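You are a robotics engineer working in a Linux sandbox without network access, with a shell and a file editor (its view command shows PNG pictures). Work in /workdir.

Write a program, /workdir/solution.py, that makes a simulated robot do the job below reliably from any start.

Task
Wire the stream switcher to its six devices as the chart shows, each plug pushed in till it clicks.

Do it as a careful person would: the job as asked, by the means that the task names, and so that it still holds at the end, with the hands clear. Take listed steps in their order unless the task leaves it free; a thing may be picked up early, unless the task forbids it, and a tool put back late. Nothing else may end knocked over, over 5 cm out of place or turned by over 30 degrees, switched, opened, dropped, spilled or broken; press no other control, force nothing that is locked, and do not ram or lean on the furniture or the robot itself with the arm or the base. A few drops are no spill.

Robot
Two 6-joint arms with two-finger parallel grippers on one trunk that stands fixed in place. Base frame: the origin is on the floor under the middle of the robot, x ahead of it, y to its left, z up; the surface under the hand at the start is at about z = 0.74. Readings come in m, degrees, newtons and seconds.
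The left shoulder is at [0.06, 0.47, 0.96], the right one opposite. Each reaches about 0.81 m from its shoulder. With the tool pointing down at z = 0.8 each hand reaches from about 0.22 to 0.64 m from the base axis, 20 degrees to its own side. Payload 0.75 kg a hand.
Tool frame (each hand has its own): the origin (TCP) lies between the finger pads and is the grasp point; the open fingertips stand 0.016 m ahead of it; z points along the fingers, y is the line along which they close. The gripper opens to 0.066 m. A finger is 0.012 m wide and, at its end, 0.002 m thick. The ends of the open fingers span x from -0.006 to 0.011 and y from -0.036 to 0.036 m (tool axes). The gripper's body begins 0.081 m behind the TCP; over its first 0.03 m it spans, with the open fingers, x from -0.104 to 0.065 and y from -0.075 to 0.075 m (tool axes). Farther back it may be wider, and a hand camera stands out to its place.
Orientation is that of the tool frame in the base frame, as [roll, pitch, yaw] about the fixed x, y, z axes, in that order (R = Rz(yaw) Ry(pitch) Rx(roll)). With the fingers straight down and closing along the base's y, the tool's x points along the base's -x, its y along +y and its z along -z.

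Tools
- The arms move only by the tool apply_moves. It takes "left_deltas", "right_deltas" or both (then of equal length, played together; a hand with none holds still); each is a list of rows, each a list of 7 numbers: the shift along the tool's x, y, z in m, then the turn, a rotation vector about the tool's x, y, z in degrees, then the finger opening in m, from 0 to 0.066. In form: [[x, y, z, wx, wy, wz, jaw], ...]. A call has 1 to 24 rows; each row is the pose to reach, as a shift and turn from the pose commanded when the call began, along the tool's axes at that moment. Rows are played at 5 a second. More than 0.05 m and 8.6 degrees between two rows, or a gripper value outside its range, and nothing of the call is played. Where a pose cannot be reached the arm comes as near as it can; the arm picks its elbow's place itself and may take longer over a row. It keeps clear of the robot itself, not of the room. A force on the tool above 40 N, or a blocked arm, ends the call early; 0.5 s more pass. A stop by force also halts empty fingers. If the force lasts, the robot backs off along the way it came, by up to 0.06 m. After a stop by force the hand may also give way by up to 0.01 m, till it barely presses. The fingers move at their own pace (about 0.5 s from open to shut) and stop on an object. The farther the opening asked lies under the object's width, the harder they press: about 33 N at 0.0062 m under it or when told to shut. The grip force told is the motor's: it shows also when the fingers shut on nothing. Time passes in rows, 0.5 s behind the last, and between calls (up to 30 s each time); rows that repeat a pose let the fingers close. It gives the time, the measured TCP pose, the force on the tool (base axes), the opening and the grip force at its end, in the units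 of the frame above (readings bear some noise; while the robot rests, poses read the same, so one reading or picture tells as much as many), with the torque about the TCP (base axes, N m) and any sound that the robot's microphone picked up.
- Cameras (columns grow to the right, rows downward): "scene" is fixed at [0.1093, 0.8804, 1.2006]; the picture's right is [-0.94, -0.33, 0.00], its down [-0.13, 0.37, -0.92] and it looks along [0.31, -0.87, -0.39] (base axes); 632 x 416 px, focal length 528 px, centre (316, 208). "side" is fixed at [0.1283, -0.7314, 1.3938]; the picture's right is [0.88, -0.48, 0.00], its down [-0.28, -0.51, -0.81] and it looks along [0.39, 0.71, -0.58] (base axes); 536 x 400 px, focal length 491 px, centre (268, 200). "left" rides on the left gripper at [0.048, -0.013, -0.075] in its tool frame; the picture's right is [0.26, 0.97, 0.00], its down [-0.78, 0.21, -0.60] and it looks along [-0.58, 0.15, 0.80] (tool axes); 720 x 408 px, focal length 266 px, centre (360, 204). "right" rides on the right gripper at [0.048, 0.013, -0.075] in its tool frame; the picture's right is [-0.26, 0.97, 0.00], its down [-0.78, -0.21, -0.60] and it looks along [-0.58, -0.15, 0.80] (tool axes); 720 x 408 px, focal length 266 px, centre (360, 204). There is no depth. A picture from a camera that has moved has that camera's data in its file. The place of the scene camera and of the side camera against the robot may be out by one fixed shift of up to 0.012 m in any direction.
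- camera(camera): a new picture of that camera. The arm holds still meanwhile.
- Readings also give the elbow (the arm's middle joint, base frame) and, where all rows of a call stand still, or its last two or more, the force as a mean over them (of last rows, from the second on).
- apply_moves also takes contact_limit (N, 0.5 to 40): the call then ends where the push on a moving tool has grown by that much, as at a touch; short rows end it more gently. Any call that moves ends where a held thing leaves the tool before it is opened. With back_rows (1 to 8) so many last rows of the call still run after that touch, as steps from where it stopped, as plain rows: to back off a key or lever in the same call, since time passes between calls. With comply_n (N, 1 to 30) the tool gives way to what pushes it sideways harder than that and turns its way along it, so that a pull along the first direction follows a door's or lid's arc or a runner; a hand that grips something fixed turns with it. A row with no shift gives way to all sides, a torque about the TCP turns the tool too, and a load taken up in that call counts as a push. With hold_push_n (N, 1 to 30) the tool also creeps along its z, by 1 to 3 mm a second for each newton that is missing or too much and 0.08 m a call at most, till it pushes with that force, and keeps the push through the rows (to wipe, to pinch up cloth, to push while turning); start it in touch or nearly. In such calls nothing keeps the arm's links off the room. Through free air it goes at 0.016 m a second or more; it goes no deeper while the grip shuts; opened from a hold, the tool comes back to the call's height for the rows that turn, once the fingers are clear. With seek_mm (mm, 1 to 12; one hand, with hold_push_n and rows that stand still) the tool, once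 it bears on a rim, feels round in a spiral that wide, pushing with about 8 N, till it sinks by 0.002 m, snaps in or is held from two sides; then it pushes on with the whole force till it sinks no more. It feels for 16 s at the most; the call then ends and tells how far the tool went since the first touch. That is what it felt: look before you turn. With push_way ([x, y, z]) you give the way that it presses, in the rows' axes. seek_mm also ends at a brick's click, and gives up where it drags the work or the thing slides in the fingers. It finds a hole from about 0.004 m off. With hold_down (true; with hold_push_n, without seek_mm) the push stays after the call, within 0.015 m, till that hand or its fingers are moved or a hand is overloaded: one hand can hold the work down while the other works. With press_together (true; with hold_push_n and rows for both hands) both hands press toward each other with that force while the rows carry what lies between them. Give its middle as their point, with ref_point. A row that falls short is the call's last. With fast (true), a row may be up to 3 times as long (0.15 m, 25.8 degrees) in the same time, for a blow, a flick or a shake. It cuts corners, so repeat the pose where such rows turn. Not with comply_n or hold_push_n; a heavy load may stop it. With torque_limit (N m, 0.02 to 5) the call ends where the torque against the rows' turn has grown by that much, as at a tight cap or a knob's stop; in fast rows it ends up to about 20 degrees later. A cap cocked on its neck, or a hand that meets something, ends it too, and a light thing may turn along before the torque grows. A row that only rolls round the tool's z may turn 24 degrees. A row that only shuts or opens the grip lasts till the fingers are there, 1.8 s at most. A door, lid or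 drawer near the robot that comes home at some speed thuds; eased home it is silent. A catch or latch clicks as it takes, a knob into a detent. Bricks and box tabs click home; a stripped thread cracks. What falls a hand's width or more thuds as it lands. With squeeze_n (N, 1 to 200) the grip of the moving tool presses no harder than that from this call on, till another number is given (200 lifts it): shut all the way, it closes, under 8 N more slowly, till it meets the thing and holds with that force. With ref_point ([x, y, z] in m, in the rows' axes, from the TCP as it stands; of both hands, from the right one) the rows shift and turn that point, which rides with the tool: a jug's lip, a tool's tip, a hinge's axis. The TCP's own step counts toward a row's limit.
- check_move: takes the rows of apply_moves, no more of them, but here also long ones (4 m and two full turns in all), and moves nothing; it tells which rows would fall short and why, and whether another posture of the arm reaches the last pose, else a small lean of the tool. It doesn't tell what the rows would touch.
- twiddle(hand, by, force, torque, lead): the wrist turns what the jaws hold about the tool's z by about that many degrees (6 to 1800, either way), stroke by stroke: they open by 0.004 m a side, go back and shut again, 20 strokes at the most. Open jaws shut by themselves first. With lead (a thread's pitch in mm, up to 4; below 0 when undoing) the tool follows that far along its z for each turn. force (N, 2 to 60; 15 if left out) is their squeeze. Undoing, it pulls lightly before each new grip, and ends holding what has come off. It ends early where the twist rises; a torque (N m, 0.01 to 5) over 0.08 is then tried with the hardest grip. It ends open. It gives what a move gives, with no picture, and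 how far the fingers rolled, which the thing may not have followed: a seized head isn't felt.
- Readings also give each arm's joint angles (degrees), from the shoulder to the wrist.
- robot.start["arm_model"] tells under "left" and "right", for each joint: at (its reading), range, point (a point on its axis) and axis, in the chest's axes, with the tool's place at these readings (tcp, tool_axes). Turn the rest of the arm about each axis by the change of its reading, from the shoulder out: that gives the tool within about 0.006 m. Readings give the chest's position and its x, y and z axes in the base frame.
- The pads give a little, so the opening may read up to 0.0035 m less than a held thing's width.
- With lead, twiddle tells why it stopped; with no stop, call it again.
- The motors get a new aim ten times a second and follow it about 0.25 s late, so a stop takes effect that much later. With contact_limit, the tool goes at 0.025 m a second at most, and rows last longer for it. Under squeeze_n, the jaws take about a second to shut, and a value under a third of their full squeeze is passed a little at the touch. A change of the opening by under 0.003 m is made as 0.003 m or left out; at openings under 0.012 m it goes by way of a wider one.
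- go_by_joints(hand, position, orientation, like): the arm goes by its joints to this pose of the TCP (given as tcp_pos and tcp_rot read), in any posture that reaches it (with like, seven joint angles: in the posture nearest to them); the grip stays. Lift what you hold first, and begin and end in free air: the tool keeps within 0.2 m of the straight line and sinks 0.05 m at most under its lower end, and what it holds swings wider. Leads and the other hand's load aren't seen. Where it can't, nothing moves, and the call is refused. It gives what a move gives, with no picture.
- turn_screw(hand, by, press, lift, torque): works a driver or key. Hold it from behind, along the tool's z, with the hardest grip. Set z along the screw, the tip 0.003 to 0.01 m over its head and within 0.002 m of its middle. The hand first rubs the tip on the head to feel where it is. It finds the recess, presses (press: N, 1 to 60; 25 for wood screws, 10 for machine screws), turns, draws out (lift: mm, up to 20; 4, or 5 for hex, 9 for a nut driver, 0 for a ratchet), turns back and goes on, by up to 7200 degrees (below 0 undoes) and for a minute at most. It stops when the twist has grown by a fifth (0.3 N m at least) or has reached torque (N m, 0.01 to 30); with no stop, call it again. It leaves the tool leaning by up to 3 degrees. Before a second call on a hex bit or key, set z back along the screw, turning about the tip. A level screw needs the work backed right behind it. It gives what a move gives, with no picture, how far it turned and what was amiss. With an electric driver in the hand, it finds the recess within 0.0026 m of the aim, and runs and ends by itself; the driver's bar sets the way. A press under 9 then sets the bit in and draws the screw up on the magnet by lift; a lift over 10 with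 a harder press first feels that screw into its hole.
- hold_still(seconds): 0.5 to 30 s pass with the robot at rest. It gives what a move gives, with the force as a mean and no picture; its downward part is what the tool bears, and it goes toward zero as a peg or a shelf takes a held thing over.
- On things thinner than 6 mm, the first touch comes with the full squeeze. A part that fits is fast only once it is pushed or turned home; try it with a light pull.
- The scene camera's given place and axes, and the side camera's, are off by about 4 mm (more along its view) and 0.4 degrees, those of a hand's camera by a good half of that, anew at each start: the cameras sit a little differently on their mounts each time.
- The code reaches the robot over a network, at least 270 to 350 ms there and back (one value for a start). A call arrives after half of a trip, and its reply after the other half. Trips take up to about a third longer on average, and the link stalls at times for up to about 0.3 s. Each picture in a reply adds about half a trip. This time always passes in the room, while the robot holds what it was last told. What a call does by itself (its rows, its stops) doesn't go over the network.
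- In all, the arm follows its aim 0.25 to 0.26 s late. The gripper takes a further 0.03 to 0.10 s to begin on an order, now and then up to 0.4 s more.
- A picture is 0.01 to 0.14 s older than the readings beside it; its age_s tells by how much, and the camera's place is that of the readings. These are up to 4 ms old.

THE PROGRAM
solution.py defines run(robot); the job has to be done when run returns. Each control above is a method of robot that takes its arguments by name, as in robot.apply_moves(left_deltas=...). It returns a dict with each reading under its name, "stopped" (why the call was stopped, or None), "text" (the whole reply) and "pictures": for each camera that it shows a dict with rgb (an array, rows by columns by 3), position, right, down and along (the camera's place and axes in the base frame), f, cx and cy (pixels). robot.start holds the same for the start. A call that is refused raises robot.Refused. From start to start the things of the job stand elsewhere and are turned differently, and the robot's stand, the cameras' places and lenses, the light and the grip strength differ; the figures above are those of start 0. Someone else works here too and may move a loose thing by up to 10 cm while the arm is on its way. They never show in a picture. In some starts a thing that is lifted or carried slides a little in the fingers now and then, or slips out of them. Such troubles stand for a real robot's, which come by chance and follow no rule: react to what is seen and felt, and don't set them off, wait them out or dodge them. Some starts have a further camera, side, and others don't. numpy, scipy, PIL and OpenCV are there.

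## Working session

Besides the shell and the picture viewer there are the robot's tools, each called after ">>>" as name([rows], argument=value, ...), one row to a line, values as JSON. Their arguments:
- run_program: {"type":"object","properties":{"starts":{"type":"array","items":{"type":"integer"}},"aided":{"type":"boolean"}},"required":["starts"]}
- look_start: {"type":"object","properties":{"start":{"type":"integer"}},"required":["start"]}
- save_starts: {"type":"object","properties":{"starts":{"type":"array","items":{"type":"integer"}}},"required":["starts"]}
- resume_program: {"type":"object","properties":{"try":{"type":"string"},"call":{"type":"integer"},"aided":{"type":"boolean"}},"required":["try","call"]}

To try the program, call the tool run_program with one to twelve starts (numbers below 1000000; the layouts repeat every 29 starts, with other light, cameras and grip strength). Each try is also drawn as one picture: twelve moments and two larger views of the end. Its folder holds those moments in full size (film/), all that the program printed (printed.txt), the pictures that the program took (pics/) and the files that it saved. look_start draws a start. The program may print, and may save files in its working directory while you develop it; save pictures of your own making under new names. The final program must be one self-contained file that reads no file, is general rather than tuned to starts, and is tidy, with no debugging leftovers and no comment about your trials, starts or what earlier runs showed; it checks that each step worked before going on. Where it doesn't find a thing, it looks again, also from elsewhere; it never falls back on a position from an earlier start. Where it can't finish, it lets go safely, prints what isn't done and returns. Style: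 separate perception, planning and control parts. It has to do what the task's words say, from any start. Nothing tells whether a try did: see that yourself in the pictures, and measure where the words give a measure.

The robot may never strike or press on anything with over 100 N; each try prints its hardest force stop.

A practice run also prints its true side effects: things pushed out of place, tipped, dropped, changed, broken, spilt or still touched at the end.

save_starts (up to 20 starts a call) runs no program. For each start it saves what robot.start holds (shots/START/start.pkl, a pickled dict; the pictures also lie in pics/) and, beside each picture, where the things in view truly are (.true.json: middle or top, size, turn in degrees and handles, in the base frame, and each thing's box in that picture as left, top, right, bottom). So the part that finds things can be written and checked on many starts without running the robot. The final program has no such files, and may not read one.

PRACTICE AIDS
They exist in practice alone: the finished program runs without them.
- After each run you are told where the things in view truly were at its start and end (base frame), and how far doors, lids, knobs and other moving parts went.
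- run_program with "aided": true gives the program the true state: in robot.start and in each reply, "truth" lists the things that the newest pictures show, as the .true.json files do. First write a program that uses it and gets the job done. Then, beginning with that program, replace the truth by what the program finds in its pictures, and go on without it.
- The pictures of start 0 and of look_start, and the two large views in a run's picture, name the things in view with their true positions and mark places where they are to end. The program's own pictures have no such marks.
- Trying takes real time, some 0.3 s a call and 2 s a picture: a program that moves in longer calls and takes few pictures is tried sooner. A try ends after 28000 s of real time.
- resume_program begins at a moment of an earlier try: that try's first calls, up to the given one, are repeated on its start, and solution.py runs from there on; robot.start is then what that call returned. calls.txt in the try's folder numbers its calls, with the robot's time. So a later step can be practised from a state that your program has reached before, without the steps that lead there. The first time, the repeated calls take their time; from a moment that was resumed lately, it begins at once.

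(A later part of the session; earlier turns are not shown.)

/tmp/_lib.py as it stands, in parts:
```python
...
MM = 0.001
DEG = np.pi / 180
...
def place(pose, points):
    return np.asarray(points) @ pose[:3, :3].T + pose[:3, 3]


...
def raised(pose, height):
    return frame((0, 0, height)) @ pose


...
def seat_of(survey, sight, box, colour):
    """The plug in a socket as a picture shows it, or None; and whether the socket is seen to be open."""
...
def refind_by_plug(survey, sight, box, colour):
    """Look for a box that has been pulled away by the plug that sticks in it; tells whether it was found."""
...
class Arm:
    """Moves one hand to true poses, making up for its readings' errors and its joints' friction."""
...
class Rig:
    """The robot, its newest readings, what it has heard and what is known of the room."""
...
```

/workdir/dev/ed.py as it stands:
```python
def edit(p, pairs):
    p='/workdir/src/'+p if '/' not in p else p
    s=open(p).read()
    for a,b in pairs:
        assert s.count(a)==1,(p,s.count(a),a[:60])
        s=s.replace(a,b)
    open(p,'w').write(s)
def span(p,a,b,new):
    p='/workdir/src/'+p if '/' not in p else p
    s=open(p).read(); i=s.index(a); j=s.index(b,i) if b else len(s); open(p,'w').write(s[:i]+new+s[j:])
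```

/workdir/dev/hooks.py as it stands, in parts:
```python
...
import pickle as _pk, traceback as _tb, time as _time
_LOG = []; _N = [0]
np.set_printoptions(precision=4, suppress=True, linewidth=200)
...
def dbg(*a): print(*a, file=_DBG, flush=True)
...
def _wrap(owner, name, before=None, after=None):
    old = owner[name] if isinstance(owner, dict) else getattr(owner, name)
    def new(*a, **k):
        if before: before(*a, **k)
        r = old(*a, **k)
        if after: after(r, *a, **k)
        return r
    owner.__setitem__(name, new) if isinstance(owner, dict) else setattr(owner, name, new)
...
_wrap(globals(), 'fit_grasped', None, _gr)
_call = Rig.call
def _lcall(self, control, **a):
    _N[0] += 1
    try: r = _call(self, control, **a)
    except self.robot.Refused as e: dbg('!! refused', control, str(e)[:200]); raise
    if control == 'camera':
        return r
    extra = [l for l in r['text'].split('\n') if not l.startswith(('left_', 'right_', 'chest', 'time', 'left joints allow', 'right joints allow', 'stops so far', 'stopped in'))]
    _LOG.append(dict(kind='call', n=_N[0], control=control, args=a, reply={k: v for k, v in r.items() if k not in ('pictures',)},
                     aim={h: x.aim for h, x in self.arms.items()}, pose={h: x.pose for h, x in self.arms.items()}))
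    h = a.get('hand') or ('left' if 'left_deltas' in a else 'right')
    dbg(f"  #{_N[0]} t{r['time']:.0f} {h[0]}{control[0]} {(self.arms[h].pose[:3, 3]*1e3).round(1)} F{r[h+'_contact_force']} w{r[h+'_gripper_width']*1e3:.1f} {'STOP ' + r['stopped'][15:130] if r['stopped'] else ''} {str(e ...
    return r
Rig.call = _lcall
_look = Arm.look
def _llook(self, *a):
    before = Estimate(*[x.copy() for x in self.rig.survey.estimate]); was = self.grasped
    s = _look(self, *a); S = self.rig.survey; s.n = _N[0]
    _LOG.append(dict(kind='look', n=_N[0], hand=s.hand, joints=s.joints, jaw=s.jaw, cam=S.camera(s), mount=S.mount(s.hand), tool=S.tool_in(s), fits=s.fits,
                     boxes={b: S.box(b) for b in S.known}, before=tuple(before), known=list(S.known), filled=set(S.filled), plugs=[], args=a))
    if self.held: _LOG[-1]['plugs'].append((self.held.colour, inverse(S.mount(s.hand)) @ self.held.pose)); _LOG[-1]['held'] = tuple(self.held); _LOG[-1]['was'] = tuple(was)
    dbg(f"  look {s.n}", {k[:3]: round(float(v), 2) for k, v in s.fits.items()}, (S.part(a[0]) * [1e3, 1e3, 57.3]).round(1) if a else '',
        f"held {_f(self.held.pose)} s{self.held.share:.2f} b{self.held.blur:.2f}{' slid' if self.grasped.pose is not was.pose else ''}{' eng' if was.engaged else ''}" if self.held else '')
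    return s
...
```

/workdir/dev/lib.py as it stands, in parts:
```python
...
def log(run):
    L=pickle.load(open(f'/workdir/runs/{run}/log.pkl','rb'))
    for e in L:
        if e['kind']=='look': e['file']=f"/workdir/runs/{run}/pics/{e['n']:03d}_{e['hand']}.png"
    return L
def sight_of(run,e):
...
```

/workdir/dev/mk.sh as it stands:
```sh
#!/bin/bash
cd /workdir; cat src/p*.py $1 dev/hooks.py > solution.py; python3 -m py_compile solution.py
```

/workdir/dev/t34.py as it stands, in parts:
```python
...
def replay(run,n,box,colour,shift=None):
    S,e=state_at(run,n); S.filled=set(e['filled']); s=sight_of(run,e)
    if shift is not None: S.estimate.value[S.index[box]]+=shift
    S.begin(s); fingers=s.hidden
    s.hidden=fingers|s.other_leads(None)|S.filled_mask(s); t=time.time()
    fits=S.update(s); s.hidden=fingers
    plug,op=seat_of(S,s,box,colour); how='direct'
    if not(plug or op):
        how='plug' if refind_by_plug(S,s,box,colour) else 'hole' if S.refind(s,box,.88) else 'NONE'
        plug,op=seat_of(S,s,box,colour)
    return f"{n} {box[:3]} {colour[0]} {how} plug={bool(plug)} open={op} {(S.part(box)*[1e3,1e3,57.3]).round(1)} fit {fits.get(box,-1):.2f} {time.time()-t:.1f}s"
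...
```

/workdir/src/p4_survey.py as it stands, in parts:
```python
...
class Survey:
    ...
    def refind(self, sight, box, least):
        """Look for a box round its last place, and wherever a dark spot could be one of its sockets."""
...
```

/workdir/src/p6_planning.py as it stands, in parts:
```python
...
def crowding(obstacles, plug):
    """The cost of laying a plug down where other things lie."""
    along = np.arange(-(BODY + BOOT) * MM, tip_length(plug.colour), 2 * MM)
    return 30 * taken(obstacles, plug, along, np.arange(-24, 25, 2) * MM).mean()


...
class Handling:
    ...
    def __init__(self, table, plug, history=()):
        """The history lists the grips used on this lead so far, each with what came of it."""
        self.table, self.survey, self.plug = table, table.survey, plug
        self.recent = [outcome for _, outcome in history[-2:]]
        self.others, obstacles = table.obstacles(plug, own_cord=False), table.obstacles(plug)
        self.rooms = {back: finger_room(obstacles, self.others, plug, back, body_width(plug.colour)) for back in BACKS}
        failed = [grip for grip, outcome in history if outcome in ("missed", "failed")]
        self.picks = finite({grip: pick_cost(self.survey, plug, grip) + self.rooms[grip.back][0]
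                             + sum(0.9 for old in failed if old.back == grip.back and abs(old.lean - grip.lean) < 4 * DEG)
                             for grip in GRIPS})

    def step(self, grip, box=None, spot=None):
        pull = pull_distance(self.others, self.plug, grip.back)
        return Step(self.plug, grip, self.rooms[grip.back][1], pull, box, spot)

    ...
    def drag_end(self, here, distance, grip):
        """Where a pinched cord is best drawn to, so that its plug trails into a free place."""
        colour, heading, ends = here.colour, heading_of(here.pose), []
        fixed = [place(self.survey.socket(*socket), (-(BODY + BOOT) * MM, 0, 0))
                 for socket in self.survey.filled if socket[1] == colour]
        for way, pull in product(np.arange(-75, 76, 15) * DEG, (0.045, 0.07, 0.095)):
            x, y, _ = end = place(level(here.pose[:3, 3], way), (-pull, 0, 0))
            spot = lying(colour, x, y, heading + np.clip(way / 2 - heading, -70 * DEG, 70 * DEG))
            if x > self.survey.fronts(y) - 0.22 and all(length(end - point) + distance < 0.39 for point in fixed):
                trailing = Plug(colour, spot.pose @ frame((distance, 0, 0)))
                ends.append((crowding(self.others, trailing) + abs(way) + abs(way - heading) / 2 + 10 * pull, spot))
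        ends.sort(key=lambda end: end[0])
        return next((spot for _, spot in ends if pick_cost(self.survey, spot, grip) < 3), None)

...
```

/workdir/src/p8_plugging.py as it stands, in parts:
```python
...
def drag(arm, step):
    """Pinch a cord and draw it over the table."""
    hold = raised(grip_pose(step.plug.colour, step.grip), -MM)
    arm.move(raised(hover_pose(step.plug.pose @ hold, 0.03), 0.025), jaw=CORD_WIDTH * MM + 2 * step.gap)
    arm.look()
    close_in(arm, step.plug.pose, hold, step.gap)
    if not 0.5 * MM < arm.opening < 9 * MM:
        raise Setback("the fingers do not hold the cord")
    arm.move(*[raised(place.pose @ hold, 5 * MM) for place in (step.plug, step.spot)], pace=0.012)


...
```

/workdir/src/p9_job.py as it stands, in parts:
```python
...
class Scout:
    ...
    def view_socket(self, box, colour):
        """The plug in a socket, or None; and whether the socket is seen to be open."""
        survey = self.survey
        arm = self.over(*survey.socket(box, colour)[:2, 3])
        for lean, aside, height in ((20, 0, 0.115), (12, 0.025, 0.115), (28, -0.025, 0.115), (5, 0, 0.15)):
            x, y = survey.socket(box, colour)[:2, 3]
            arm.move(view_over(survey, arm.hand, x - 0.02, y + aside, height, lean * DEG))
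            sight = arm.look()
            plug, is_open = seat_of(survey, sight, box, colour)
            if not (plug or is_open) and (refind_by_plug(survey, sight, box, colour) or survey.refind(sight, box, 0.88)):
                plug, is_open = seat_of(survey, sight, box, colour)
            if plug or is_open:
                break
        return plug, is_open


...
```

```bash
cd /workdir; python3 - <<'P'
import sys; sys.path.insert(0,'dev')
from ed import *
edit('p9_job.py',[("""            plug, is_open = seat_of(survey, sight, box, colour)
            if not (plug or is_open) and (refind_by_plug(survey, sight, box, colour) or survey.refind(sight, box, 0.88)):
                plug, is_open = seat_of(survey, sight, box, colour)
            if plug or is_open:
                break
        return plug, is_open
""","""            seat = seat_of(survey, sight, box, colour) if sight.fits.get(box, 0) > 0.6 else (None, False)
            if not any(seat) and (refind_by_plug(survey, sight, box, colour) or survey.refind(sight, box, 0.88)):
                seat = seat_of(survey, sight, box, colour)
            if any(seat):
                break
        return seat
""")])
edit('p6_planning.py',[("""        self.recent = [outcome for _, outcome in history[-2:]]
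""","""        self.recent = [outcome for _, outcome in history[-2:]]
        self.swing = (0, 0, 50, -50)[sum(outcome == "dragged" for _, outcome in history) % 4] * DEG
"""),
("""ends.append((crowding(self.others, trailing) + abs(way) + abs(way - heading) / 2 + 10 * pull, spot))""",
"""bends = abs(way - self.swing) + abs(way - heading) / 2
                ends.append((crowding(self.others, trailing) + bends + 10 * pull, spot))""")])
edit('p8_plugging.py',[("[raised(place.pose @ hold, 5 * MM) for place in (step.plug, step.spot)]","[raised(end.pose @ hold, 5 * MM) for end in (step.plug, step.spot)]")])
P
sed -i "s/    plug,op=seat_of(S,s,box,colour); how='direct'/    plug,op=seat_of(S,s,box,colour) if fits.get(box,0)>.6 else (None,False); how='direct'/" dev/t34.py; cd dev; python3 t34.py; cd ..; dev/mk.sh; cp -r src old/src_019
```

```text
Traceback (most recent call last):
  File "/workdir/dev/t34.py", line 14, in <module>
    for n in (523,525,527,768,770,772): print(replay('018_start42',n,'camera','red'))
                                              ~~~~~~^^^^^^^^^^^^^^^^^^^^^^^^^^^^^^^^
  File "/workdir/dev/t34.py", line 4, in replay
    S,e=state_at(run,n); S.filled=set(e['filled']); s=sight_of(run,e)
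                                                      ~~~~~~~~^^^^^^^
  File "/workdir/dev/lib.py", line 62, in sight_of
    s=Sight(e['hand'],loadpic(e['file']),e['joints'],e['jaw'])
                      ~~~~~~~^^^^^^^^^^^
  File "/workdir/dev/util.py", line 16, in loadpic
    p={k:(np.array(v) if isinstance(v,list) else v) for k,v in json.load(open(f[:-4]+'.json')).items()}
                                                                         ~~~~^^^^^^^^^^^^^^^^
FileNotFoundError: [Errno 2] No such file or directory: '/workdir/runs/018_start42/pics/523_left.json'
```

```bash
cd /workdir; ls runs/018_start42/pics/*.png | sed 's/.*\///' | sort -n | sed -n '1,40p' | tr '\n' ' '; echo; grep camera runs/018_start42/calls.txt | head -40 | awk '{printf $1" "}'; echo;  ls runs/018_start42/pics/*.png | sed 's/.*\///' | sort -n | tail -5; tail -8 runs/018_start42/calls.txt; grep -c camera runs/018_start42/calls.txt; ls runs/018_start42/pics/*.png | wc -l
```

```text
000_left.png 000_right.png 000_scene.png 000_side.png 002_left.png 004_right.png 007_left.png 009_left.png 011_left.png 014_left.png 016_left.png 020_left.png 022_left.png 025_left.png 029_right.png 031_right.png 034_right.png 036_right.png 039_right.png 042_right.png 045_right.png 048_right.png 050_right.png 053_right.png 055_right.png 059_right.png 061_right.png 064_right.png 073_right.png 078_left.png 082_right.png 084_right.png 087_right.png 091_right.png 094_right.png 096_right.png 105_right.png 107_right.png 111_left.png 113_left.png 
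2 4 6 8 10 12 14 17 19 21 24 26 28 30 32 35 37 39 41 43 45 48 50 52 60 63 66 68 70 74 76 78 85 87 90 92 101 104 106 108 
840_right.png
843_right.png
847_right.png
850_right.png
853_right.png
788 1200.0 s camera
789 1202.0 s go_by_joints
790 1203.5 s apply_moves
791 1203.9 s camera
792 1205.2 s go_by_joints
793 1207.0 s apply_moves
794 1208.0 s apply_moves
795 1209.9 s go_by_joints
238
242
```

```bash
cd /workdir; python3 - <<'P'
import sys; sys.path.insert(0,'dev')
from ed import *
edit('/workdir/dev/lib.py',[("""    for e in L:
        if e['kind']=='look': e['file']=f"/workdir/runs/{run}/pics/{e['n']:03d}_{e['hand']}.png"
""","""    F=sorted((f for f in glob.glob(f'/workdir/runs/{run}/pics/*.png') if not f.split('/')[-1].startswith('000_') and f.endswith(('left.png','right.png'))),key=lambda f:int(f.split('/')[-1].split('_')[0]))
    for k,e in enumerate(e for e in L if e['kind']=='look'): e['file']=F[e.get('pic',k)]; assert e['hand'] in e['file']
""")])
edit('/workdir/dev/hooks.py',[("_LOG = []; _N = [0]","_LOG = []; _N = [0]; _P = [-1]"),
("""    if control == 'camera':
        return r
""","""    if control == 'camera':
        _P[0] += 1
        return r
"""),
("dict(kind='look', n=_N[0],","dict(kind='look', pic=_P[0], n=_N[0],"),
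("""    h = a.get('hand') or ('left' if 'left_deltas' in a else 'right')
""","""    h = a.get('hand') or ('left' if 'left_deltas' in a else 'right' if 'right_deltas' in a else _H[0]); _H[0] = h
"""),
("_call = Rig.call\n","_call = Rig.call; _H = ['left']\n"),
("_look = Arm.look\n","""_wrap(Arm, 'still_picture', lambda s: _S.__setitem__(0, _P[0]), lambda r, s: _P[0] - _S[0] > 1 and dbg('~~ retaken', _P[0] - _S[0] - 1)); _S = [0]
_look = Arm.look
""")])
P
cd dev; python3 t34.py; cd ..; dev/mk.sh
```

```text
523 cam r direct plug=False open=True [545.3 256.5 -13.6] fit 0.95 1.1s
525 cam r direct plug=False open=True [545.6 256.3 -13.5] fit 0.94 1.0s
527 cam r direct plug=False open=True [545.4 256.6 -13.6] fit 0.95 0.7s
768 cam r direct plug=False open=True [546.3 256.7 -13.9] fit 0.95 0.8s
770 cam r direct plug=False open=True [546.  256.3 -13.9] fit 0.94 1.0s
772 cam r direct plug=False open=True [546.2 256.7 -13.6] fit 0.94 1.0s
770 mon w direct plug=False open=True [ 562.8 -148.   -12.2] fit 1.00 0.8s
772 mon w direct plug=False open=True [ 562.8 -148.2  -12.2] fit 1.00 0.7s
(0, 0, 0) 520 rou y direct plug=True open=False [556.2 358.4   1.6] fit 1.00 0.9s
(0.025, 0.02, 0.25) 520 rou y plug plug=True open=False [556.3 357.    1.6] fit 0.06 1.0s
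(0.01, -0.03, -0.3) 520 rou y plug plug=True open=False [556.3 357.    1.6] fit 0.29 1.0s
(-0.02, 0.015, 0) 520 rou y plug plug=True open=False [556.3 357.    1.6] fit 0.00 1.0s
(0, 0, 0) 530 mic p direct plug=True open=False [558.7 131.9   0.2] fit 1.00 0.9s
(0.025, 0.02, 0.25) 530 mic p plug plug=True open=False [558.6 131.8   0.1] fit 0.18 1.7s
(0.01, -0.03, -0.3) 530 mic p plug plug=True open=False [558.6 131.8   0.1] fit 0.12 1.8s
(-0.02, 0.015, 0) 530 mic p direct plug=True open=False [558.6 131.8   0.1] fit 1.00 1.5s
(0, 0, 0) 546 mon w direct plug=True open=False [ 559.2 -263.5   -0.1] fit 1.00 0.1s
(0.025, 0.02, 0.25) 546 mon w plug plug=True open=False [ 559.3 -263.7   -0. ] fit 0.15 0.9s
(0.01, -0.03, -0.3) 546 mon w plug plug=True open=False [ 559.3 -263.7   -0. ] fit 0.14 0.9s
(-0.02, 0.015, 0) 546 mon w plug plug=True open=False [ 559.3 -263.7   -0. ] fit 0.09 1.0s
(0, 0, 0) 697 pow g direct plug=True open=False [ 553.5 -464.1   -0.2] fit 1.00 0.1s
(0.025, 0.02, 0.25) 697 pow g plug plug=True open=False [ 553.6 -464.1   -0.2] fit 0.39 0.9s
(0.01, -0.03, -0.3) 697 pow g plug plug=True open=False [ 553.6 -464.1   -0.2] fit 0.15 0.9s
(-0.02, 0.015, 0) 697 pow g plug plug=True open=False [ 553.6 -464.1   -0.2] fit 0.07 0.8s
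(0, 0, 0) 700 spe b direct plug=True open=False [ 558.7 -374.    -0.2] fit 1.00 0.1s
(0.025, 0.02, 0.25) 700 spe b plug plug=True open=False [ 558.6 -373.9   -0.1] fit 0.29 0.9s
(0.01, -0.03, -0.3) 700 spe b plug plug=True open=False [ 558.6 -373.9   -0.1] fit 0.07 0.9s
(-0.02, 0.015, 0) 700 spe b direct plug=True open=False [ 558.6 -373.8   -0.1] fit 1.00 0.7s
(0, 0, 0) 543 swi w direct plug=True open=False [544.4 -58.6   0. ] fit 0.97 0.1s
(0.025, 0.02, 0.25) 543 swi w direct plug=True open=False [544.4 -58.5  -0. ] fit 0.97 0.9s
(0.01, -0.03, -0.3) 543 swi w NONE plug=False open=False [549.4 -73.7  -8.6] fit 0.10 2.3s
(-0.02, 0.015, 0) 543 swi w plug plug=True open=False [544.4 -58.5  -0. ] fit 0.08 1.3s
```

>>> run_program(starts=[25,29,33,42,35,36,38,39,40,41,43,44])

```text
start 25: the program ran to its end; ended at 1788 s after 1165 calls; force stops 3, the hardest at 42 N; side effects: none; picture: runs/019_start25/film.png
truly, at the start (base frame, m): yellow lead middle [0.317, 0.286, 0.744]; yellow plug middle [0.415, 0.365, 0.746], turned -65.0 degrees; yellow plug middle [0.444, 0.302, 0.747], turned -70.0 degrees; red lead middle [0.3, 0.095, 0.743]; red plug middle [0.419, 0.132, 0.746], turned -89.0 degrees; red plug middle [0.42, 0.062, 0.746], turned -89.0 degrees; purple lead middle [0.322, 0.503, 0.743]; purple plug middle [0.455, 0.516, 0.747], turned -99.0 degrees; purple plug middle [0.444, 0.447, 0.747], turned -99.0 degrees; white lead middle [0.334, 0.223, 0.744]; white plug middle [0.451, 0.252, 0.746], turned -90.0 degrees; white plug middle [0.455, 0.183, 0.746], turned -93.0 degrees; blue lead middle [0.31, -0.155, 0.743]; blue plug middle [0.437, -0.145, 0.746], turned -101.0 degrees; blue plug middle [0.423, -0.213, 0.746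], turned -101.0 degrees; green lead middle [0.307, -0.049, 0.743]
truly, at the end (base frame, m): yellow lead middle [0.493, 0.337, 0.759]; yellow plug middle [0.534, 0.248, 0.764], turned -90.0 degrees; yellow plug middle [0.544, 0.52, 0.764], turned -78.0 degrees; red lead middle [0.427, 0.322, 0.752]; red plug middle [0.542, 0.43, 0.764], turned -89.0 degrees; red plug middle [0.532, 0.207, 0.764], turned -93.0 degrees; purple lead middle [0.423, 0.252, 0.751]; purple plug middle [0.557, 0.33, 0.764], turned -90.0 degrees; purple plug middle [0.542, 0.164, 0.764], turned -90.0 degrees; white lead middle [0.489, 0.095, 0.756]; white plug middle [0.532, 0.121, 0.763], turned -89.0 degrees; white plug middle [0.547, -0.064, 0.764], turned -93.0 degrees; blue lead middle [0.435, -0.051, 0.75]; blue plug middle [0.534, 0.08, 0.764], turned -89.0 degrees; blue plug middle [0.55, -0.175, 0.764], turned -90.0 degrees; green lead middle [0.444, -0.111, 0.752]

start 29: the program ran to its end; ended at 1101 s after 779 calls; force stops 0; side effects: none; picture: runs/019_start29/film.png
truly, at the start (base frame, m): yellow lead middle [0.346, 0.283, 0.744]; yellow plug middle [0.47, 0.308, 0.746], turned -94.0 degrees; yellow plug middle [0.465, 0.238, 0.746], turned -94.0 degrees; red lead middle [0.343, -0.02, 0.743]; red plug middle [0.464, 0.012, 0.746], turned -92.0 degrees; red plug middle [0.462, -0.058, 0.746], turned -92.0 degrees; purple lead middle [0.334, 0.357, 0.744]; purple plug middle [0.452, 0.421, 0.747], turned -76.0 degrees; purple plug middle [0.469, 0.353, 0.747], turned -77.0 degrees; white lead middle [0.319, 0.136, 0.743]; white plug middle [0.437, 0.177, 0.746], turned -87.0 degrees; white plug middle [0.441, 0.107, 0.746], turned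 -87.0 degrees; blue lead middle [0.36, -0.312, 0.743]; blue plug middle [0.485, -0.29, 0.746], turned -96.0 degrees; blue plug middle [0.477, -0.36, 0.746], turned -96.0 degrees; green lead middle [0.388, -0.141, 0.743]
truly, at the end (base frame, m): yellow lead middle [0.447, 0.283, 0.751]; yellow plug middle [0.549, 0.436, 0.764], turned -89.0 degrees; yellow plug middle [0.534, 0.145, 0.764], turned -91.0 degrees; red lead middle [0.426, 0.216, 0.752]; red plug middle [0.541, 0.329, 0.763], turned -87.0 degrees; red plug middle [0.532, 0.105, 0.764], turned -95.0 degrees; purple lead middle [0.447, 0.193, 0.754]; purple plug middle [0.558, 0.233, 0.764], turned -90.0 degrees; purple plug middle [0.543, 0.061, 0.764], turned -90.0 degrees; white lead middle [0.425, -0.076, 0.75]; white plug middle [0.532, 0.019, 0.764], turned -89.0 degrees; white plug middle [0.547, -0.165, 0.764], turned -91.0 degrees; blue lead middle [0.435, -0.155, 0.752]; blue plug middle [0.535, -0.023, 0.764], turned -89.0 degrees; blue plug middle [0.549, -0.275, 0.764], turned -91.0 degrees; green lead middle [0.447, -0.22, 0.752]

start 33: the program ran to its end; ended at 1076 s after 702 calls; force stops 0; side effects: none; picture: runs/019_start33/film.png
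truly, at the start (base frame, m): yellow lead middle [0.326, 0.286, 0.743]; yellow plug middle [0.45, 0.311, 0.746], turned -94.0 degrees; yellow plug middle [0.445, 0.241, 0.746], turned -94.0 degrees; red lead middle [0.332, -0.037, 0.743]; red plug middle [0.454, -0.028, 0.746], turned -100.0 degrees; red plug middle [0.444, -0.094, 0.746], turned -106.0 degrees; purple lead middle [0.37, 0.485, 0.743]; purple plug middle [0.5, 0.453, 0.747], turned -119.0 degrees; purple plug middle [0.467, 0.392, 0.747], turned -119.0 degrees; white lead middle [0.331, 0.082, 0.743]; white plug middle [0.458, 0.115, 0.746], turned -87.0 degrees; white plug middle [0.443, 0.043, 0.746], turned -91.0 degrees; blue lead middle [0.314, -0.329, 0.743]; blue plug middle [0.438, -0.305, 0.746], turned -95.0 degrees; blue plug middle [0.432, -0.374, 0.746], turned -95.0 degrees; green lead middle [0.385, -0.183, 0.743]
truly, at the end (base frame, m): yellow lead middle [0.441, 0.296, 0.751]; yellow plug middle [0.549, 0.435, 0.763], turned -89.0 degrees; yellow plug middle [0.534, 0.155, 0.764], turned -91.0 degrees; red lead middle [0.426, 0.219, 0.753]; red plug middle [0.541, 0.329, 0.764], turned -89.0 degrees; red plug middle [0.532, 0.112, 0.764], turned -91.0 degrees; purple lead middle [0.424, 0.155, 0.75]; purple plug middle [0.557, 0.232, 0.764], turned -91.0 degrees; purple plug middle [0.543, 0.07, 0.764], turned -90.0 degrees; white lead middle [0.427, -0.066, 0.75]; white plug middle [0.532, 0.028, 0.764], turned -89.0 degrees; white plug middle [0.547, -0.164, 0.764], turned -91.0 degrees; blue lead middle [0.443, -0.163, 0.753]; blue plug middle [0.535, -0.014, 0.764], turned -90.0 degrees; blue plug middle [0.55, -0.275, 0.764], turned -90.0 degrees; green lead middle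 [0.447, -0.21, 0.753]

start 42: the program ran to its end; ended at 1188 s after 792 calls; force stops 0; side effects: none; picture: runs/019_start42/film.png
truly, at the start (base frame, m): yellow lead middle [0.39, 0.124, 0.743]; yellow plug middle [0.499, 0.186, 0.746], turned -76.0 degrees; yellow plug middle [0.516, 0.118, 0.746], turned -75.0 degrees; red lead middle [0.346, -0.107, 0.743]; red plug middle [0.467, -0.072, 0.746], turned -90.0 degrees; red plug middle [0.464, -0.143, 0.746], turned -89.0 degrees; purple lead middle [0.307, 0.341, 0.743]; purple plug middle [0.441, 0.331, 0.747], turned -109.0 degrees; purple plug middle [0.418, 0.265, 0.747], turned -109.0 degrees; white lead middle [0.326, 0.074, 0.744]; white plug middle [0.449, 0.074, 0.746], turned -108.0 degrees; white plug middle [0.432, 0.005, 0.746], turned -107.0 degrees; blue lead middle [0.294, -0.35, 0.743]; blue plug middle [0.419, -0.372, 0.746], turned -116.0 degrees; blue plug middle [0.388, -0.435, 0.746], turned -116.0 degrees; green lead middle [0.358, -0.204, 0.744]
truly, at the end (base frame, m): yellow lead middle [0.449, 0.202, 0.754]; yellow plug middle [0.549, 0.356, 0.764], turned -87.0 degrees; yellow plug middle [0.534, 0.046, 0.764], turned -92.0 degrees; red lead middle [0.427, 0.121, 0.75]; red plug middle [0.541, 0.229, 0.764], turned -87.0 degrees; red plug middle [0.532, 0.004, 0.764], turned -91.0 degrees; purple lead middle [0.424, 0.05, 0.752]; purple plug middle [0.558, 0.13, 0.764], turned -90.0 degrees; purple plug middle [0.543, -0.039, 0.764], turned -90.0 degrees; white lead middle [0.425, -0.177, 0.75]; white plug middle [0.532, -0.082, 0.764], turned -89.0 degrees; white plug middle [0.547, -0.265, 0.764], turned -91.0 degrees; blue lead middle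 [0.435, -0.255, 0.752]; blue plug middle [0.534, -0.123, 0.764], turned -89.0 degrees; blue plug middle [0.55, -0.375, 0.764], turned -90.0 degrees; green lead middle [0.443, -0.316, 0.751]

start 35: the program ran to its end; ended at 1264 s after 828 calls; force stops 0; side effects: none; picture: runs/019_start35/film.png
truly, at the start (base frame, m): yellow lead middle [0.287, 0.242, 0.743]; yellow plug middle [0.409, 0.274, 0.746], turned -90.0 degrees; yellow plug middle [0.406, 0.218, 0.746], turned -84.0 degrees; red lead middle [0.344, -0.002, 0.743]; red plug middle [0.466, 0.022, 0.746], turned -95.0 degrees; red plug middle [0.46, -0.048, 0.746], turned -95.0 degrees; purple lead middle [0.277, 0.361, 0.743]; purple plug middle [0.417, 0.401, 0.747], turned -81.0 degrees; purple plug middle [0.396, 0.328, 0.747], turned -87.0 degrees; white lead middle [0.316, 0.123, 0.743]; white plug middle [0.437, 0.135, 0.746], turned -98.0 degrees; white plug middle [0.429, 0.068, 0.746], turned -103.0 degrees; blue lead middle [0.36, -0.353, 0.743]; blue plug middle [0.467, -0.284, 0.746], turned -73.0 degrees; blue plug middle [0.487, -0.351, 0.746], turned -73.0 degrees; green lead middle [0.362, -0.139, 0.743]
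truly, at the end (base frame, m): yellow lead middle [0.444, 0.292, 0.749]; yellow plug middle [0.549, 0.435, 0.763], turned -89.0 degrees; yellow plug middle [0.534, 0.147, 0.764], turned -91.0 degrees; red lead middle [0.447, 0.177, 0.754]; red plug middle [0.542, 0.328, 0.764], turned -84.0 degrees; red plug middle [0.531, 0.103, 0.764], turned -85.0 degrees; purple lead middle [0.425, 0.156, 0.751]; purple plug middle [0.557, 0.242, 0.764], turned -91.0 degrees; purple plug middle [0.543, 0.063, 0.764], turned -90.0 degrees; white lead middle [0.441, -0.032, 0.754]; white plug middle [0.532, 0.022, 0.764], turned -94.0 degrees; white plug middle [0.547, -0.163, 0.764], turned -93.0 degrees; blue lead middle [0.434, -0.152, 0.751]; blue plug middle [0.535, -0.021, 0.764], turned -89.0 degrees; blue plug middle [0.549, -0.274, 0.764], turned -91.0 degrees; green lead middle [0.445, -0.217, 0.751]

start 36: the program ran to its end; ended at 1478 s after 1018 calls; force stops 0; side effects: none; picture: runs/019_start36/film.png
truly, at the start (base frame, m): yellow lead middle [0.327, 0.189, 0.743]; yellow plug middle [0.451, 0.211, 0.746], turned -96.0 degrees; yellow plug middle [0.445, 0.142, 0.746], turned -96.0 degrees; red lead middle [0.374, -0.187, 0.743]; red plug middle [0.452, -0.09, 0.746], turned -55.0 degrees; red plug middle [0.492, -0.147, 0.746], turned -55.0 degrees; purple lead middle [0.283, 0.264, 0.745]; purple plug middle [0.398, 0.334, 0.747], turned -73.0 degrees; purple plug middle [0.418, 0.266, 0.747], turned -75.0 degrees; white lead middle [0.357, -0.043, 0.743]; white plug middle [0.455, 0.035, 0.746], turned -68.0 degrees; white plug middle [0.481, -0.03, 0.746], turned -68.0 degrees; blue lead middle [0.355, -0.37, 0.743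]; blue plug middle [0.481, -0.388, 0.746], turned -114.0 degrees; blue plug middle [0.453, -0.452, 0.746], turned -114.0 degrees; green lead middle [0.326, -0.264, 0.745]
truly, at the end (base frame, m): yellow lead middle [0.443, 0.195, 0.751]; yellow plug middle [0.549, 0.334, 0.764], turned -89.0 degrees; yellow plug middle [0.534, 0.049, 0.764], turned -91.0 degrees; red lead middle [0.467, 0.145, 0.761]; red plug middle [0.541, 0.228, 0.764], turned -85.0 degrees; red plug middle [0.532, 0.007, 0.764], turned -91.0 degrees; purple lead middle [0.424, 0.054, 0.75]; purple plug middle [0.557, 0.132, 0.764], turned -91.0 degrees; purple plug middle [0.543, -0.035, 0.764], turned -90.0 degrees; white lead middle [0.425, -0.171, 0.75]; white plug middle [0.532, -0.077, 0.764], turned -90.0 degrees; white plug middle [0.546, -0.263, 0.763], turned -93.0 degrees; blue lead middle [0.445, -0.161, 0.76]; blue plug middle [0.534, -0.119, 0.764], turned -90.0 degrees; blue plug middle [0.524, -0.317, 0.764], turned -162.0 degrees; green lead middle [0.45, -0.326, 0.752]

start 38: the program ran to its end; ended at 1079 s after 735 calls; force stops 0; side effects: none; picture: runs/019_start38/film.png
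truly, at the start (base frame, m): yellow lead middle [0.382, 0.248, 0.743]; yellow plug middle [0.501, 0.29, 0.746], turned -86.0 degrees; yellow plug middle [0.505, 0.22, 0.746], turned -87.0 degrees; red lead middle [0.338, -0.068, 0.744]; red plug middle [0.454, -0.023, 0.746], turned -82.0 degrees; red plug middle [0.458, -0.084, 0.746], turned -81.0 degrees; purple lead middle [0.335, 0.411, 0.743]; purple plug middle [0.463, 0.451, 0.747], turned -88.0 degrees; purple plug middle [0.466, 0.381, 0.747], turned -88.0 degrees; white lead middle [0.36, 0.022, 0.743]; white plug middle [0.454, 0.104, 0.746], turned -65.0 degrees; white plug middle [0.483, 0.041, 0.746], turned -65.0 degrees; blue lead middle [0.259, -0.253, 0.742]; blue plug middle [0.384, -0.27, 0.746], turned -114.0 degrees; blue plug middle [0.356, -0.334, 0.746], turned -114.0 degrees; green lead middle [0.348, -0.143, 0.745]
truly, at the end (base frame, m): yellow lead middle [0.449, 0.295, 0.751]; yellow plug middle [0.549, 0.449, 0.764], turned -89.0 degrees; yellow plug middle [0.534, 0.144, 0.764], turned -91.0 degrees; red lead middle [0.435, 0.192, 0.75]; red plug middle [0.541, 0.328, 0.763], turned -86.0 degrees; red plug middle [0.532, 0.1, 0.763], turned -86.0 degrees; purple lead middle [0.424, 0.151, 0.754]; purple plug middle [0.558, 0.23, 0.764], turned -90.0 degrees; purple plug middle [0.543, 0.06, 0.764], turned -90.0 degrees; white lead middle [0.456, -0.023, 0.755]; white plug middle [0.532, 0.019, 0.764], turned -92.0 degrees; white plug middle [0.547, -0.164, 0.764], turned -91.0 degrees; blue lead middle [0.435, -0.153, 0.749]; blue plug middle [0.535, -0.025, 0.764], turned -89.0 degrees; blue plug middle [0.55, -0.274, 0.764], turned -91.0 degrees; green lead middle [0.443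, -0.218, 0.752]

start 39: the program ran to its end; ended at 1172 s after 809 calls; force stops 0; side effects: none; picture: runs/019_start39/film.png
truly, at the start (base frame, m): yellow lead middle [0.342, 0.3, 0.743]; yellow plug middle [0.468, 0.306, 0.746], turned -104.0 degrees; yellow plug middle [0.452, 0.237, 0.746], turned -103.0 degrees; red lead middle [0.341, -0.046, 0.743]; red plug middle [0.448, 0.019, 0.746], turned -75.0 degrees; red plug middle [0.466, -0.049, 0.746], turned -75.0 degrees; purple lead middle [0.302, 0.313, 0.744]; purple plug middle [0.377, 0.426, 0.747], turned -49.0 degrees; purple plug middle [0.422, 0.37, 0.747], turned -52.0 degrees; white lead middle [0.353, 0.113, 0.743]; white plug middle [0.471, 0.152, 0.746], turned -88.0 degrees; white plug middle [0.474, 0.082, 0.746], turned -88.0 degrees; blue lead middle [0.336, -0.38, 0.743]; blue plug middle [0.43, -0.294, 0.746], turned -63.0 degrees; blue plug middle [0.461, -0.356, 0.746], turned -63.0 degrees; green lead middle [0.363, -0.215, 0.743]
truly, at the end (base frame, m): yellow lead middle [0.441, 0.298, 0.75]; yellow plug middle [0.549, 0.436, 0.764], turned -89.0 degrees; yellow plug middle [0.534, 0.156, 0.764], turned -91.0 degrees; red lead middle [0.451, 0.181, 0.754]; red plug middle [0.542, 0.329, 0.764], turned -88.0 degrees; red plug middle [0.531, 0.113, 0.764], turned -88.0 degrees; purple lead middle [0.424, 0.152, 0.749]; purple plug middle [0.558, 0.23, 0.764], turned -90.0 degrees; purple plug middle [0.543, 0.072, 0.764], turned -90.0 degrees; white lead middle [0.443, -0.03, 0.754]; white plug middle [0.532, 0.03, 0.764], turned -92.0 degrees; white plug middle [0.547, -0.164, 0.764], turned -91.0 degrees; blue lead middle [0.437, -0.148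, 0.751]; blue plug middle [0.535, -0.013, 0.764], turned -89.0 degrees; blue plug middle [0.55, -0.275, 0.764], turned -91.0 degrees; green lead middle [0.447, -0.21, 0.752]

start 40: the program ran to its end; ended at 1329 s after 936 calls; force stops 2, the hardest at 40 N; side effects: none; picture: runs/019_start40/film.png
truly, at the start (base frame, m): yellow lead middle [0.322, 0.321, 0.743]; yellow plug middle [0.438, 0.357, 0.746], turned -88.0 degrees; yellow plug middle [0.448, 0.291, 0.746], turned -92.0 degrees; red lead middle [0.35, 0.061, 0.743]; red plug middle [0.475, 0.062, 0.746], turned -106.0 degrees; red plug middle [0.456, -0.005, 0.746], turned -106.0 degrees; purple lead middle [0.282, 0.459, 0.743]; purple plug middle [0.435, 0.485, 0.747], turned -86.0 degrees; purple plug middle [0.386, 0.405, 0.747], turned -94.0 degrees; white lead middle [0.35, 0.214, 0.743]; white plug middle [0.475, 0.226, 0.746], turned -100.0 degrees; white plug middle [0.46, 0.158, 0.746], turned -101.0 degrees; blue lead middle [0.276, -0.191, 0.744]; blue plug middle [0.403, -0.203, 0.746], turned -112.0 degrees; blue plug middle [0.377, -0.268, 0.746], turned -112.0 degrees; green lead middle [0.317, -0.112, 0.744]
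truly, at the end (base frame, m): yellow lead middle [0.443, 0.353, 0.751]; yellow plug middle [0.549, 0.497, 0.764], turned -88.0 degrees; yellow plug middle [0.533, 0.207, 0.764], turned -92.0 degrees; red lead middle [0.426, 0.273, 0.752]; red plug middle [0.542, 0.38, 0.764], turned -89.0 degrees; red plug middle [0.532, 0.165, 0.764], turned -92.0 degrees; purple lead middle [0.424, 0.202, 0.749]; purple plug middle [0.558, 0.28, 0.764], turned -90.0 degrees; purple plug middle [0.543, 0.122, 0.764], turned -90.0 degrees; white lead middle [0.439, -0.052, 0.751]; white plug middle [0.532, 0.079, 0.764], turned -88.0 degrees; white plug middle [0.548, -0.115, 0.764], turned -90.0 degrees; blue lead middle [0.437, -0.099, 0.752]; blue plug middle [0.535, 0.038, 0.764], turned -90.0 degrees; blue plug middle [0.549, -0.224, 0.764], turned -91.0 degrees; green lead middle [0.465, -0.157, 0.757]

start 41: the program ran to its end; ended at 1072 s after 728 calls; force stops 0; side effects: none; picture: runs/019_start41/film.png
truly, at the start (base frame, m): yellow lead middle [0.312, 0.308, 0.743]; yellow plug middle [0.443, 0.302, 0.746], turned -101.0 degrees; yellow plug middle [0.412, 0.243, 0.746], turned -110.0 degrees; red lead middle [0.3, -0.027, 0.744]; red plug middle [0.421, 0.029, 0.746], turned -78.0 degrees; red plug middle [0.414, -0.045, 0.746], turned -77.0 degrees; purple lead middle [0.3, 0.453, 0.743]; purple plug middle [0.445, 0.432, 0.747], turned -105.0 degrees; purple plug middle [0.397, 0.383, 0.747], turned -106.0 degrees; white lead middle [0.369, 0.168, 0.743]; white plug middle [0.493, 0.158, 0.746], turned -111.0 degrees; white plug middle [0.468, 0.093, 0.746], turned -111.0 degrees; blue lead middle [0.357, -0.284, 0.743];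 blue plug middle [0.48, -0.313, 0.746], turned -119.0 degrees; blue plug middle [0.446, -0.374, 0.746], turned -119.0 degrees; green lead middle [0.33, -0.112, 0.744]
truly, at the end (base frame, m): yellow lead middle [0.445, 0.292, 0.752]; yellow plug middle [0.549, 0.44, 0.764], turned -88.0 degrees; yellow plug middle [0.533, 0.144, 0.764], turned -91.0 degrees; red lead middle [0.428, 0.212, 0.752]; red plug middle [0.542, 0.329, 0.763], turned -89.0 degrees; red plug middle [0.532, 0.101, 0.764], turned -90.0 degrees; purple lead middle [0.424, 0.153, 0.75]; purple plug middle [0.556, 0.235, 0.764], turned -92.0 degrees; purple plug middle [0.542, 0.059, 0.764], turned -90.0 degrees; white lead middle [0.426, -0.064, 0.75]; white plug middle [0.531, 0.016, 0.763], turned -87.0 degrees; white plug middle [0.547, -0.165, 0.764], turned -91.0 degrees; blue lead middle [0.441, -0.171, 0.753]; blue plug middle [0.534, -0.025, 0.764], turned -88.0 degrees; blue plug middle [0.55, -0.275, 0.764], turned -89.0 degrees; green lead middle [0.445, -0.214, 0.751]

start 43: the program ran to its end; ended at 1680 s after 1110 calls; force stops 1, the hardest at 40 N; side effects: none; picture: runs/019_start43/film.png
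truly, at the start (base frame, m): yellow lead middle [0.385, 0.126, 0.743]; yellow plug middle [0.503, 0.172, 0.746], turned -85.0 degrees; yellow plug middle [0.509, 0.103, 0.746], turned -85.0 degrees; red lead middle [0.313, -0.054, 0.744]; red plug middle [0.428, -0.083, 0.746], turned -119.0 degrees; red plug middle [0.405, -0.143, 0.746], turned -121.0 degrees; purple lead middle [0.36, 0.342, 0.743]; purple plug middle [0.494, 0.351, 0.747], turned -101.0 degrees; purple plug middle [0.48, 0.283, 0.747], turned -101.0 degrees; white lead middle [0.33, 0.027, 0.744]; white plug middle [0.458, 0.052, 0.746], turned -92.0 degrees; white plug middle [0.44, -0.018, 0.746], turned -93.0 degrees; blue lead middle [0.266, -0.384, 0.742]; blue plug middle [0.393, -0.376, 0.746], turned -102.0 degrees; blue plug middle [0.378, -0.444, 0.746], turned -102.0 degrees; green lead middle [0.306, -0.282, 0.743]
truly, at the end (base frame, m): yellow lead middle [0.443, 0.195, 0.752]; yellow plug middle [0.549, 0.334, 0.764], turned -89.0 degrees; yellow plug middle [0.534, 0.047, 0.764], turned -91.0 degrees; red lead middle [0.451, 0.07, 0.755]; red plug middle [0.541, 0.226, 0.764], turned -79.0 degrees; red plug middle [0.532, 0.003, 0.763], turned -86.0 degrees; purple lead middle [0.43, 0.019, 0.753]; purple plug middle [0.557, 0.129, 0.764], turned -88.0 degrees; purple plug middle [0.543, -0.038, 0.764], turned -90.0 degrees; white lead middle [0.463, -0.101, 0.759]; white plug middle [0.441, 0.096, 0.746], turned -173.0 degrees; white plug middle [0.547, -0.264, 0.764], turned 89.0 degrees; blue lead middle [0.435, -0.251, 0.75]; blue plug middle [0.535, -0.122, 0.764], turned -89.0 degrees; blue plug middle [0.55, -0.375, 0.764], turned -91.0 degrees; green lead middle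 [0.444, -0.316, 0.75]
Not done: the white lead is not clicked into the switcher.

start 44: the program ran to its end; ended at 1283 s after 856 calls; force stops 0; side effects: none; picture: runs/019_start44/film.png
truly, at the start (base frame, m): yellow lead middle [0.332, 0.247, 0.743]; yellow plug middle [0.454, 0.278, 0.746], turned -92.0 degrees; yellow plug middle [0.452, 0.208, 0.746], turned -92.0 degrees; red lead middle [0.318, -0.056, 0.744]; red plug middle [0.42, 0.026, 0.746], turned -61.0 degrees; red plug middle [0.438, -0.051, 0.747], turned -67.0 degrees; purple lead middle [0.359, 0.398, 0.743]; purple plug middle [0.494, 0.402, 0.747], turned -103.0 degrees; purple plug middle [0.477, 0.334, 0.747], turned -103.0 degrees; white lead middle [0.328, 0.1, 0.743]; white plug middle [0.442, 0.151, 0.746], turned -82.0 degrees; white plug middle [0.452, 0.082, 0.746], turned -82.0 degrees; blue lead middle [0.309, -0.258, 0.743]; blue plug middle [0.43, -0.286, 0.746], turned -117.0 degrees; blue plug middle [0.404, -0.344, 0.746], turned -119.0 degrees; green lead middle [0.331, -0.127, 0.744]
truly, at the end (base frame, m): yellow lead middle [0.44, 0.299, 0.75]; yellow plug middle [0.549, 0.435, 0.763], turned -89.0 degrees; yellow plug middle [0.534, 0.159, 0.764], turned -91.0 degrees; red lead middle [0.429, 0.206, 0.753]; red plug middle [0.542, 0.329, 0.764], turned -88.0 degrees; red plug middle [0.532, 0.115, 0.764], turned -86.0 degrees; purple lead middle [0.424, 0.158, 0.749]; purple plug middle [0.558, 0.23, 0.764], turned -90.0 degrees; purple plug middle [0.543, 0.075, 0.764], turned -90.0 degrees; white lead middle [0.473, -0.009, 0.76]; white plug middle [0.532, 0.034, 0.764], turned -94.0 degrees; white plug middle [0.547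, -0.164, 0.764], turned -94.0 degrees; blue lead middle [0.437, -0.145, 0.754]; blue plug middle [0.535, -0.01, 0.764], turned -89.0 degrees; blue plug middle [0.55, -0.275, 0.764], turned -90.0 degrees; green lead middle [0.434, 0.034, 0.754]
Not done: the green lead is not clicked into the power.
```

```bash
cd /workdir; dev/sum.sh 019_start36 019_start43 019_start44; grep -c retaken runs/019_*/dbg.txt
```

```text
##### 019_start36 snaps 12 steps 26  real 2089 cpu 98 calls 1018
 !! #65 no aside r(467,-81,35)
#65 monitor w(498,-25,21) z746 s0.92 r| h0 SNAP18
#105 spot r(465,-82,35) z746 r lean28 r(526,-8,0)|
#128 switcher w(463,6,57) z744 s0.84 r back12 gap2| !! #140 the plug cannot be made out in the fingers
#145 switcher w(465,22,59) z744 s0.84 r lean25 back12 gap2| h0 SNAP25
#190 spot y(461,138,-6) z746 l y(507,164,0)|
#208 spot p(427,267,16) z747 s0.98 l p(430,-19,0)|
#229 spot r(530,-31,49) z746 s0.79 r lean37 back12 r(480,-128,0)| !! #238 the fingers do not hold the plug by its sides
#246 spot r(533,-34,44) z745 s0.78 r lean34 gap4 r(480,-130,0)| !! #255 the fingers do not hold the plug by its sides
#263 spot r(538,-38,40) z745 s0.75 r lean37 back12 gap4 r(495,-121,0)| !! #272 the fingers do not hold the plug by its sides
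#280 switcher p(433,-23,-28) z747 s0.92 r pull31| h0 SNAP12 !! #344 search purple True
#344 mic p(367,255,79) z746 l| h0 SNAP12
#398 router y(479,225,38) z747 l lean25| h0 SNAP18
#436 switcher y(538,170,-21) z747 l lean28| h0 SNAP30
#477 drag r(449,-117,49) z746 s0.00 r lean25 back0 r(381,-135,7)| !! #482 the fingers do not hold the cord
#489 drag r(500,-82,22) z746 s0.00 r lean25 back0 gap2 r(408,-57,-7)| !! #497 something is in the fingers' way !! #545 search red False
#545 switcher r(540,-123,19) z746 r lean43 back24 gap4| h0 !! #566 the robot has let off the push h0.5 SNAP19
#594 spot g(444,-343,-22) z747 r g(508,-325,0)|
#613 switcher b(492,-397,-25) z746 r| h0 SNAP19
#652 speaker b(451,-425,-68) z746 r lean22| h0 SNAP21
#692 switcher g(474,-274,-21) z747 r gap2| h0 SNAP20
#738 power g(491,-316,-16) z747 r lean22| h0 SNAP16
#793 spot r(500,-171,-52) z746 s0.88 r back24 gap4 pull28 r(452,33,0)| !! #802 the plug cannot be made out in the fingers
#807 spot r(490,-179,-62) z745 s0.82 r lean25 back24 pull24 r(453,38,0)|
#827 camera r(466,-2,-46) z746 l lean28 gap4| h0 SNAP13
#873 switcher r(543,13,-16) z763 s0.97 l gap5|
#935 switcher w(539,-76,3) z763 r gap5|
  gaps r-1.3 p0.3 y-0.1 r-3. r-0.1 y-0.1 p0.4 r-1.2 y-0.4 p-0.1 w-3.2 w0. p-0.1 r-0.1 y0. p0.5 r-1.2 y-0.4 b-0.9 g-0.3 w-1.8 b-0.8 g-0.7
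##### 019_start43 snaps 11 steps 34  real 2273 cpu 104 calls 1110
#64 spot w(466,38,-4) z746 s0.92 l back28 gap4 w(494,51,0)| !! #68 the plug lies the other way round
#72 camera r(441,-95,-31) z746 l| h0 SNAP14
#115 switcher r(398,-74,-75) z745 l lean40| h0 SNAP13
#161 spot g(436,-333,-6) z746 r g(522,-320,0)|
#188 speaker b(389,-450,-14) z745 r lean13| h0 SNAP16
#246 switcher b(429,-337,27) z746 r lean13 gap2| h0 !! #305 STOP the force on the tool passed its limit at 40 N (t !! #308 left in [ 8.6 -0.3 -1.6][ 0.4  0.3 -2.1]
#314 switcher b(543,-124,2) z763 r gap5| SNAP16
#340 switcher g(454,-250,12) z746 r lean19| h0 SNAP13
#377 power g(521,-317,-10) z746 s0.97 r lean19| h0 SNAP21 !! #418 search white True
#421 spot w(518,129,-54) z743 s0.67 l back12 gap2 w(449,-31,0)|
#445 spot p(484,281,-8) z746 s0.89 l lean34 back12 p(468,-42,0)|
#466 spot p(445,-63,-40) z747 s0.98 r p(488,-52,0)|
#487 spot p(474,-76,-30) z746 s0.92 r p(488,-44,0)|
#509 switcher p(465,-73,-35) z747 s0.98 r| h0 SNAP12
#561 spot w(503,146,21) z745 s0.92 l back24 gap2 w(510,80,0)|
#580 mic p(401,279,67) z747 l| h0 SNAP13 !! #635 search white True
#635 spot w(463,-32,-76) z740 s0.84 l pull12 w(429,-67,0)| !! #637 the plug is not where it was seen
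#641 spot w(461,-31,-76) z743 s0.83 l lean37 pull12 w(429,-67,0)| !! #643 the plug is not where it was seen
#647 drag w(444,29,-71) z746 s0.00 l lean25 back0 w(405,52,-15)| !! #656 the fingers do not hold the cord !! #678 search white True
#678 spot w(459,-22,-65) z743 s0.84 l back12 gap4 w(429,-55,0)| !! #682 the plug is not where it was seen
#686 switcher y(549,163,18) z746 s0.97 l gap2| !! #697 something is in the fingers' way
#701 switcher y(549,163,17) z746 s0.97 l lean37 gap2| !! #712 something is in the fingers' way
#716 drag y(506,152,14) z746 s0.00 l lean25 back0 y(436,152,0)|
#727 drag y(448,148,14) z746 s0.00 l lean25 back0 gap2 y(365,196,-15)| !! #735 something is in the fingers' way
#739 switcher y(482,179,20) z746 s0.95 l lean25 gap2| !! #748 something is in the fingers' way !! #759 search yellow True
#759 drag y(428,204,5) z746 s0.00 l lean25 back0 y(361,222,-7)|
#771 router y(437,226,9) z746 s0.98 l lean19| h0 SNAP20
#811 switcher y(495,175,-27) z747 l lean25 back24 gap2| !! #815 the plug lies the other way round
#821 switcher y(495,174,-28) z747 l lean25 back28 gap4| h0 SNAP24
#870 spot w(441,-23,-77) z742 s0.68 l lean37 back12 w(429,-67,0)| !! #878 the fingers do not hold the plug by its sides !! #886 search white True
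#886 drag w(419,42,-74) z746 s0.00 l lean25 back0 w(380,64,-15)|
#901 spot w(444,4,-58) z745 s0.72 l back24 gap2 pull23 w(429,-67,0)|
#927 monitor w(426,-58,-47) z746 s0.86 r lean25 back12 gap2| h0 SNAP16 !! #983 search white True
#983 drag w(466,11,98) z746 s0.00 r lean25 back0 w(384,-37,28)| !! #995 the fingers do not hold the cord !! #1036 search white False !! #1072 search white False
  gaps b-5.3 b-0. g-0.6 b-0.1 w0.1 g-0.3 b-0.3 p-0.2 r-1.5 y-0.2 p-0.5 r-1.5 y-0.7
##### 019_start44 snaps 11 steps 16  real 1787 cpu 77 calls 856
#60 spot g(469,-159,-26) z746 r g(484,-115,0)|
#82 monitor w(466,85,9) z745 s0.94 r lean43 back24| h0 SNAP14
#129 switcher w(438,113,62) z746 s0.89 l| h0 SNAP29
#186 spot y(464,209,-2) z746 l gap4 y(504,185,0)|
#204 switcher p(481,333,-13) z747 l lean19| h0 SNAP32
#255 mic p(477,373,57) z747 l| h0 SNAP18
#314 switcher y(505,186,0) z746 l| h0 SNAP20
#354 router y(469,284,17) z746 l lean19| h0 SNAP19
#397 camera r(433,35,28) z745 l lean25 back12 gap2| !! #411 something is in the fingers' way
#418 camera r(427,46,28) z746 l lean25| h0 SNAP17
#460 switcher r(466,-40,-63) z746 l gap2| h0 SNAP18
#506 spot g(389,-101,-82) z746 r lean25 g(522,-60,0)|
#528 switcher b(438,-291,-30) z746 r lean37| h0 SNAP12
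#567 speaker b(406,-297,-76) z746 r| h0 SNAP17 !! #613 search green True
#613 spot g(451,-36,137) z746 s0.61 r lean13 back12 pull8 g(447,-100,0)| !! #615 the plug is not where it was seen !! #659 search green False
#659 switcher g(500,-83,-44) z748 r lean25 back12| h0 SNAP16 !! #740 search green False !! #778 search green False !! #818 search green False
  gaps y-1. r-0.1 p0.4 y-0.1 r-0.5 p-0.5 w-1. b-0.1 g0.2 w-0.5 b-0.
runs/019_start25/dbg.txt:4
runs/019_start29/dbg.txt:1
runs/019_start33/dbg.txt:1
runs/019_start35/dbg.txt:1
runs/019_start36/dbg.txt:0
runs/019_start38/dbg.txt:0
runs/019_start39/dbg.txt:2
runs/019_start40/dbg.txt:2
runs/019_start41/dbg.txt:1
runs/019_start42/dbg.txt:1
runs/019_start43/dbg.txt:4
runs/019_start44/dbg.txt:3
```

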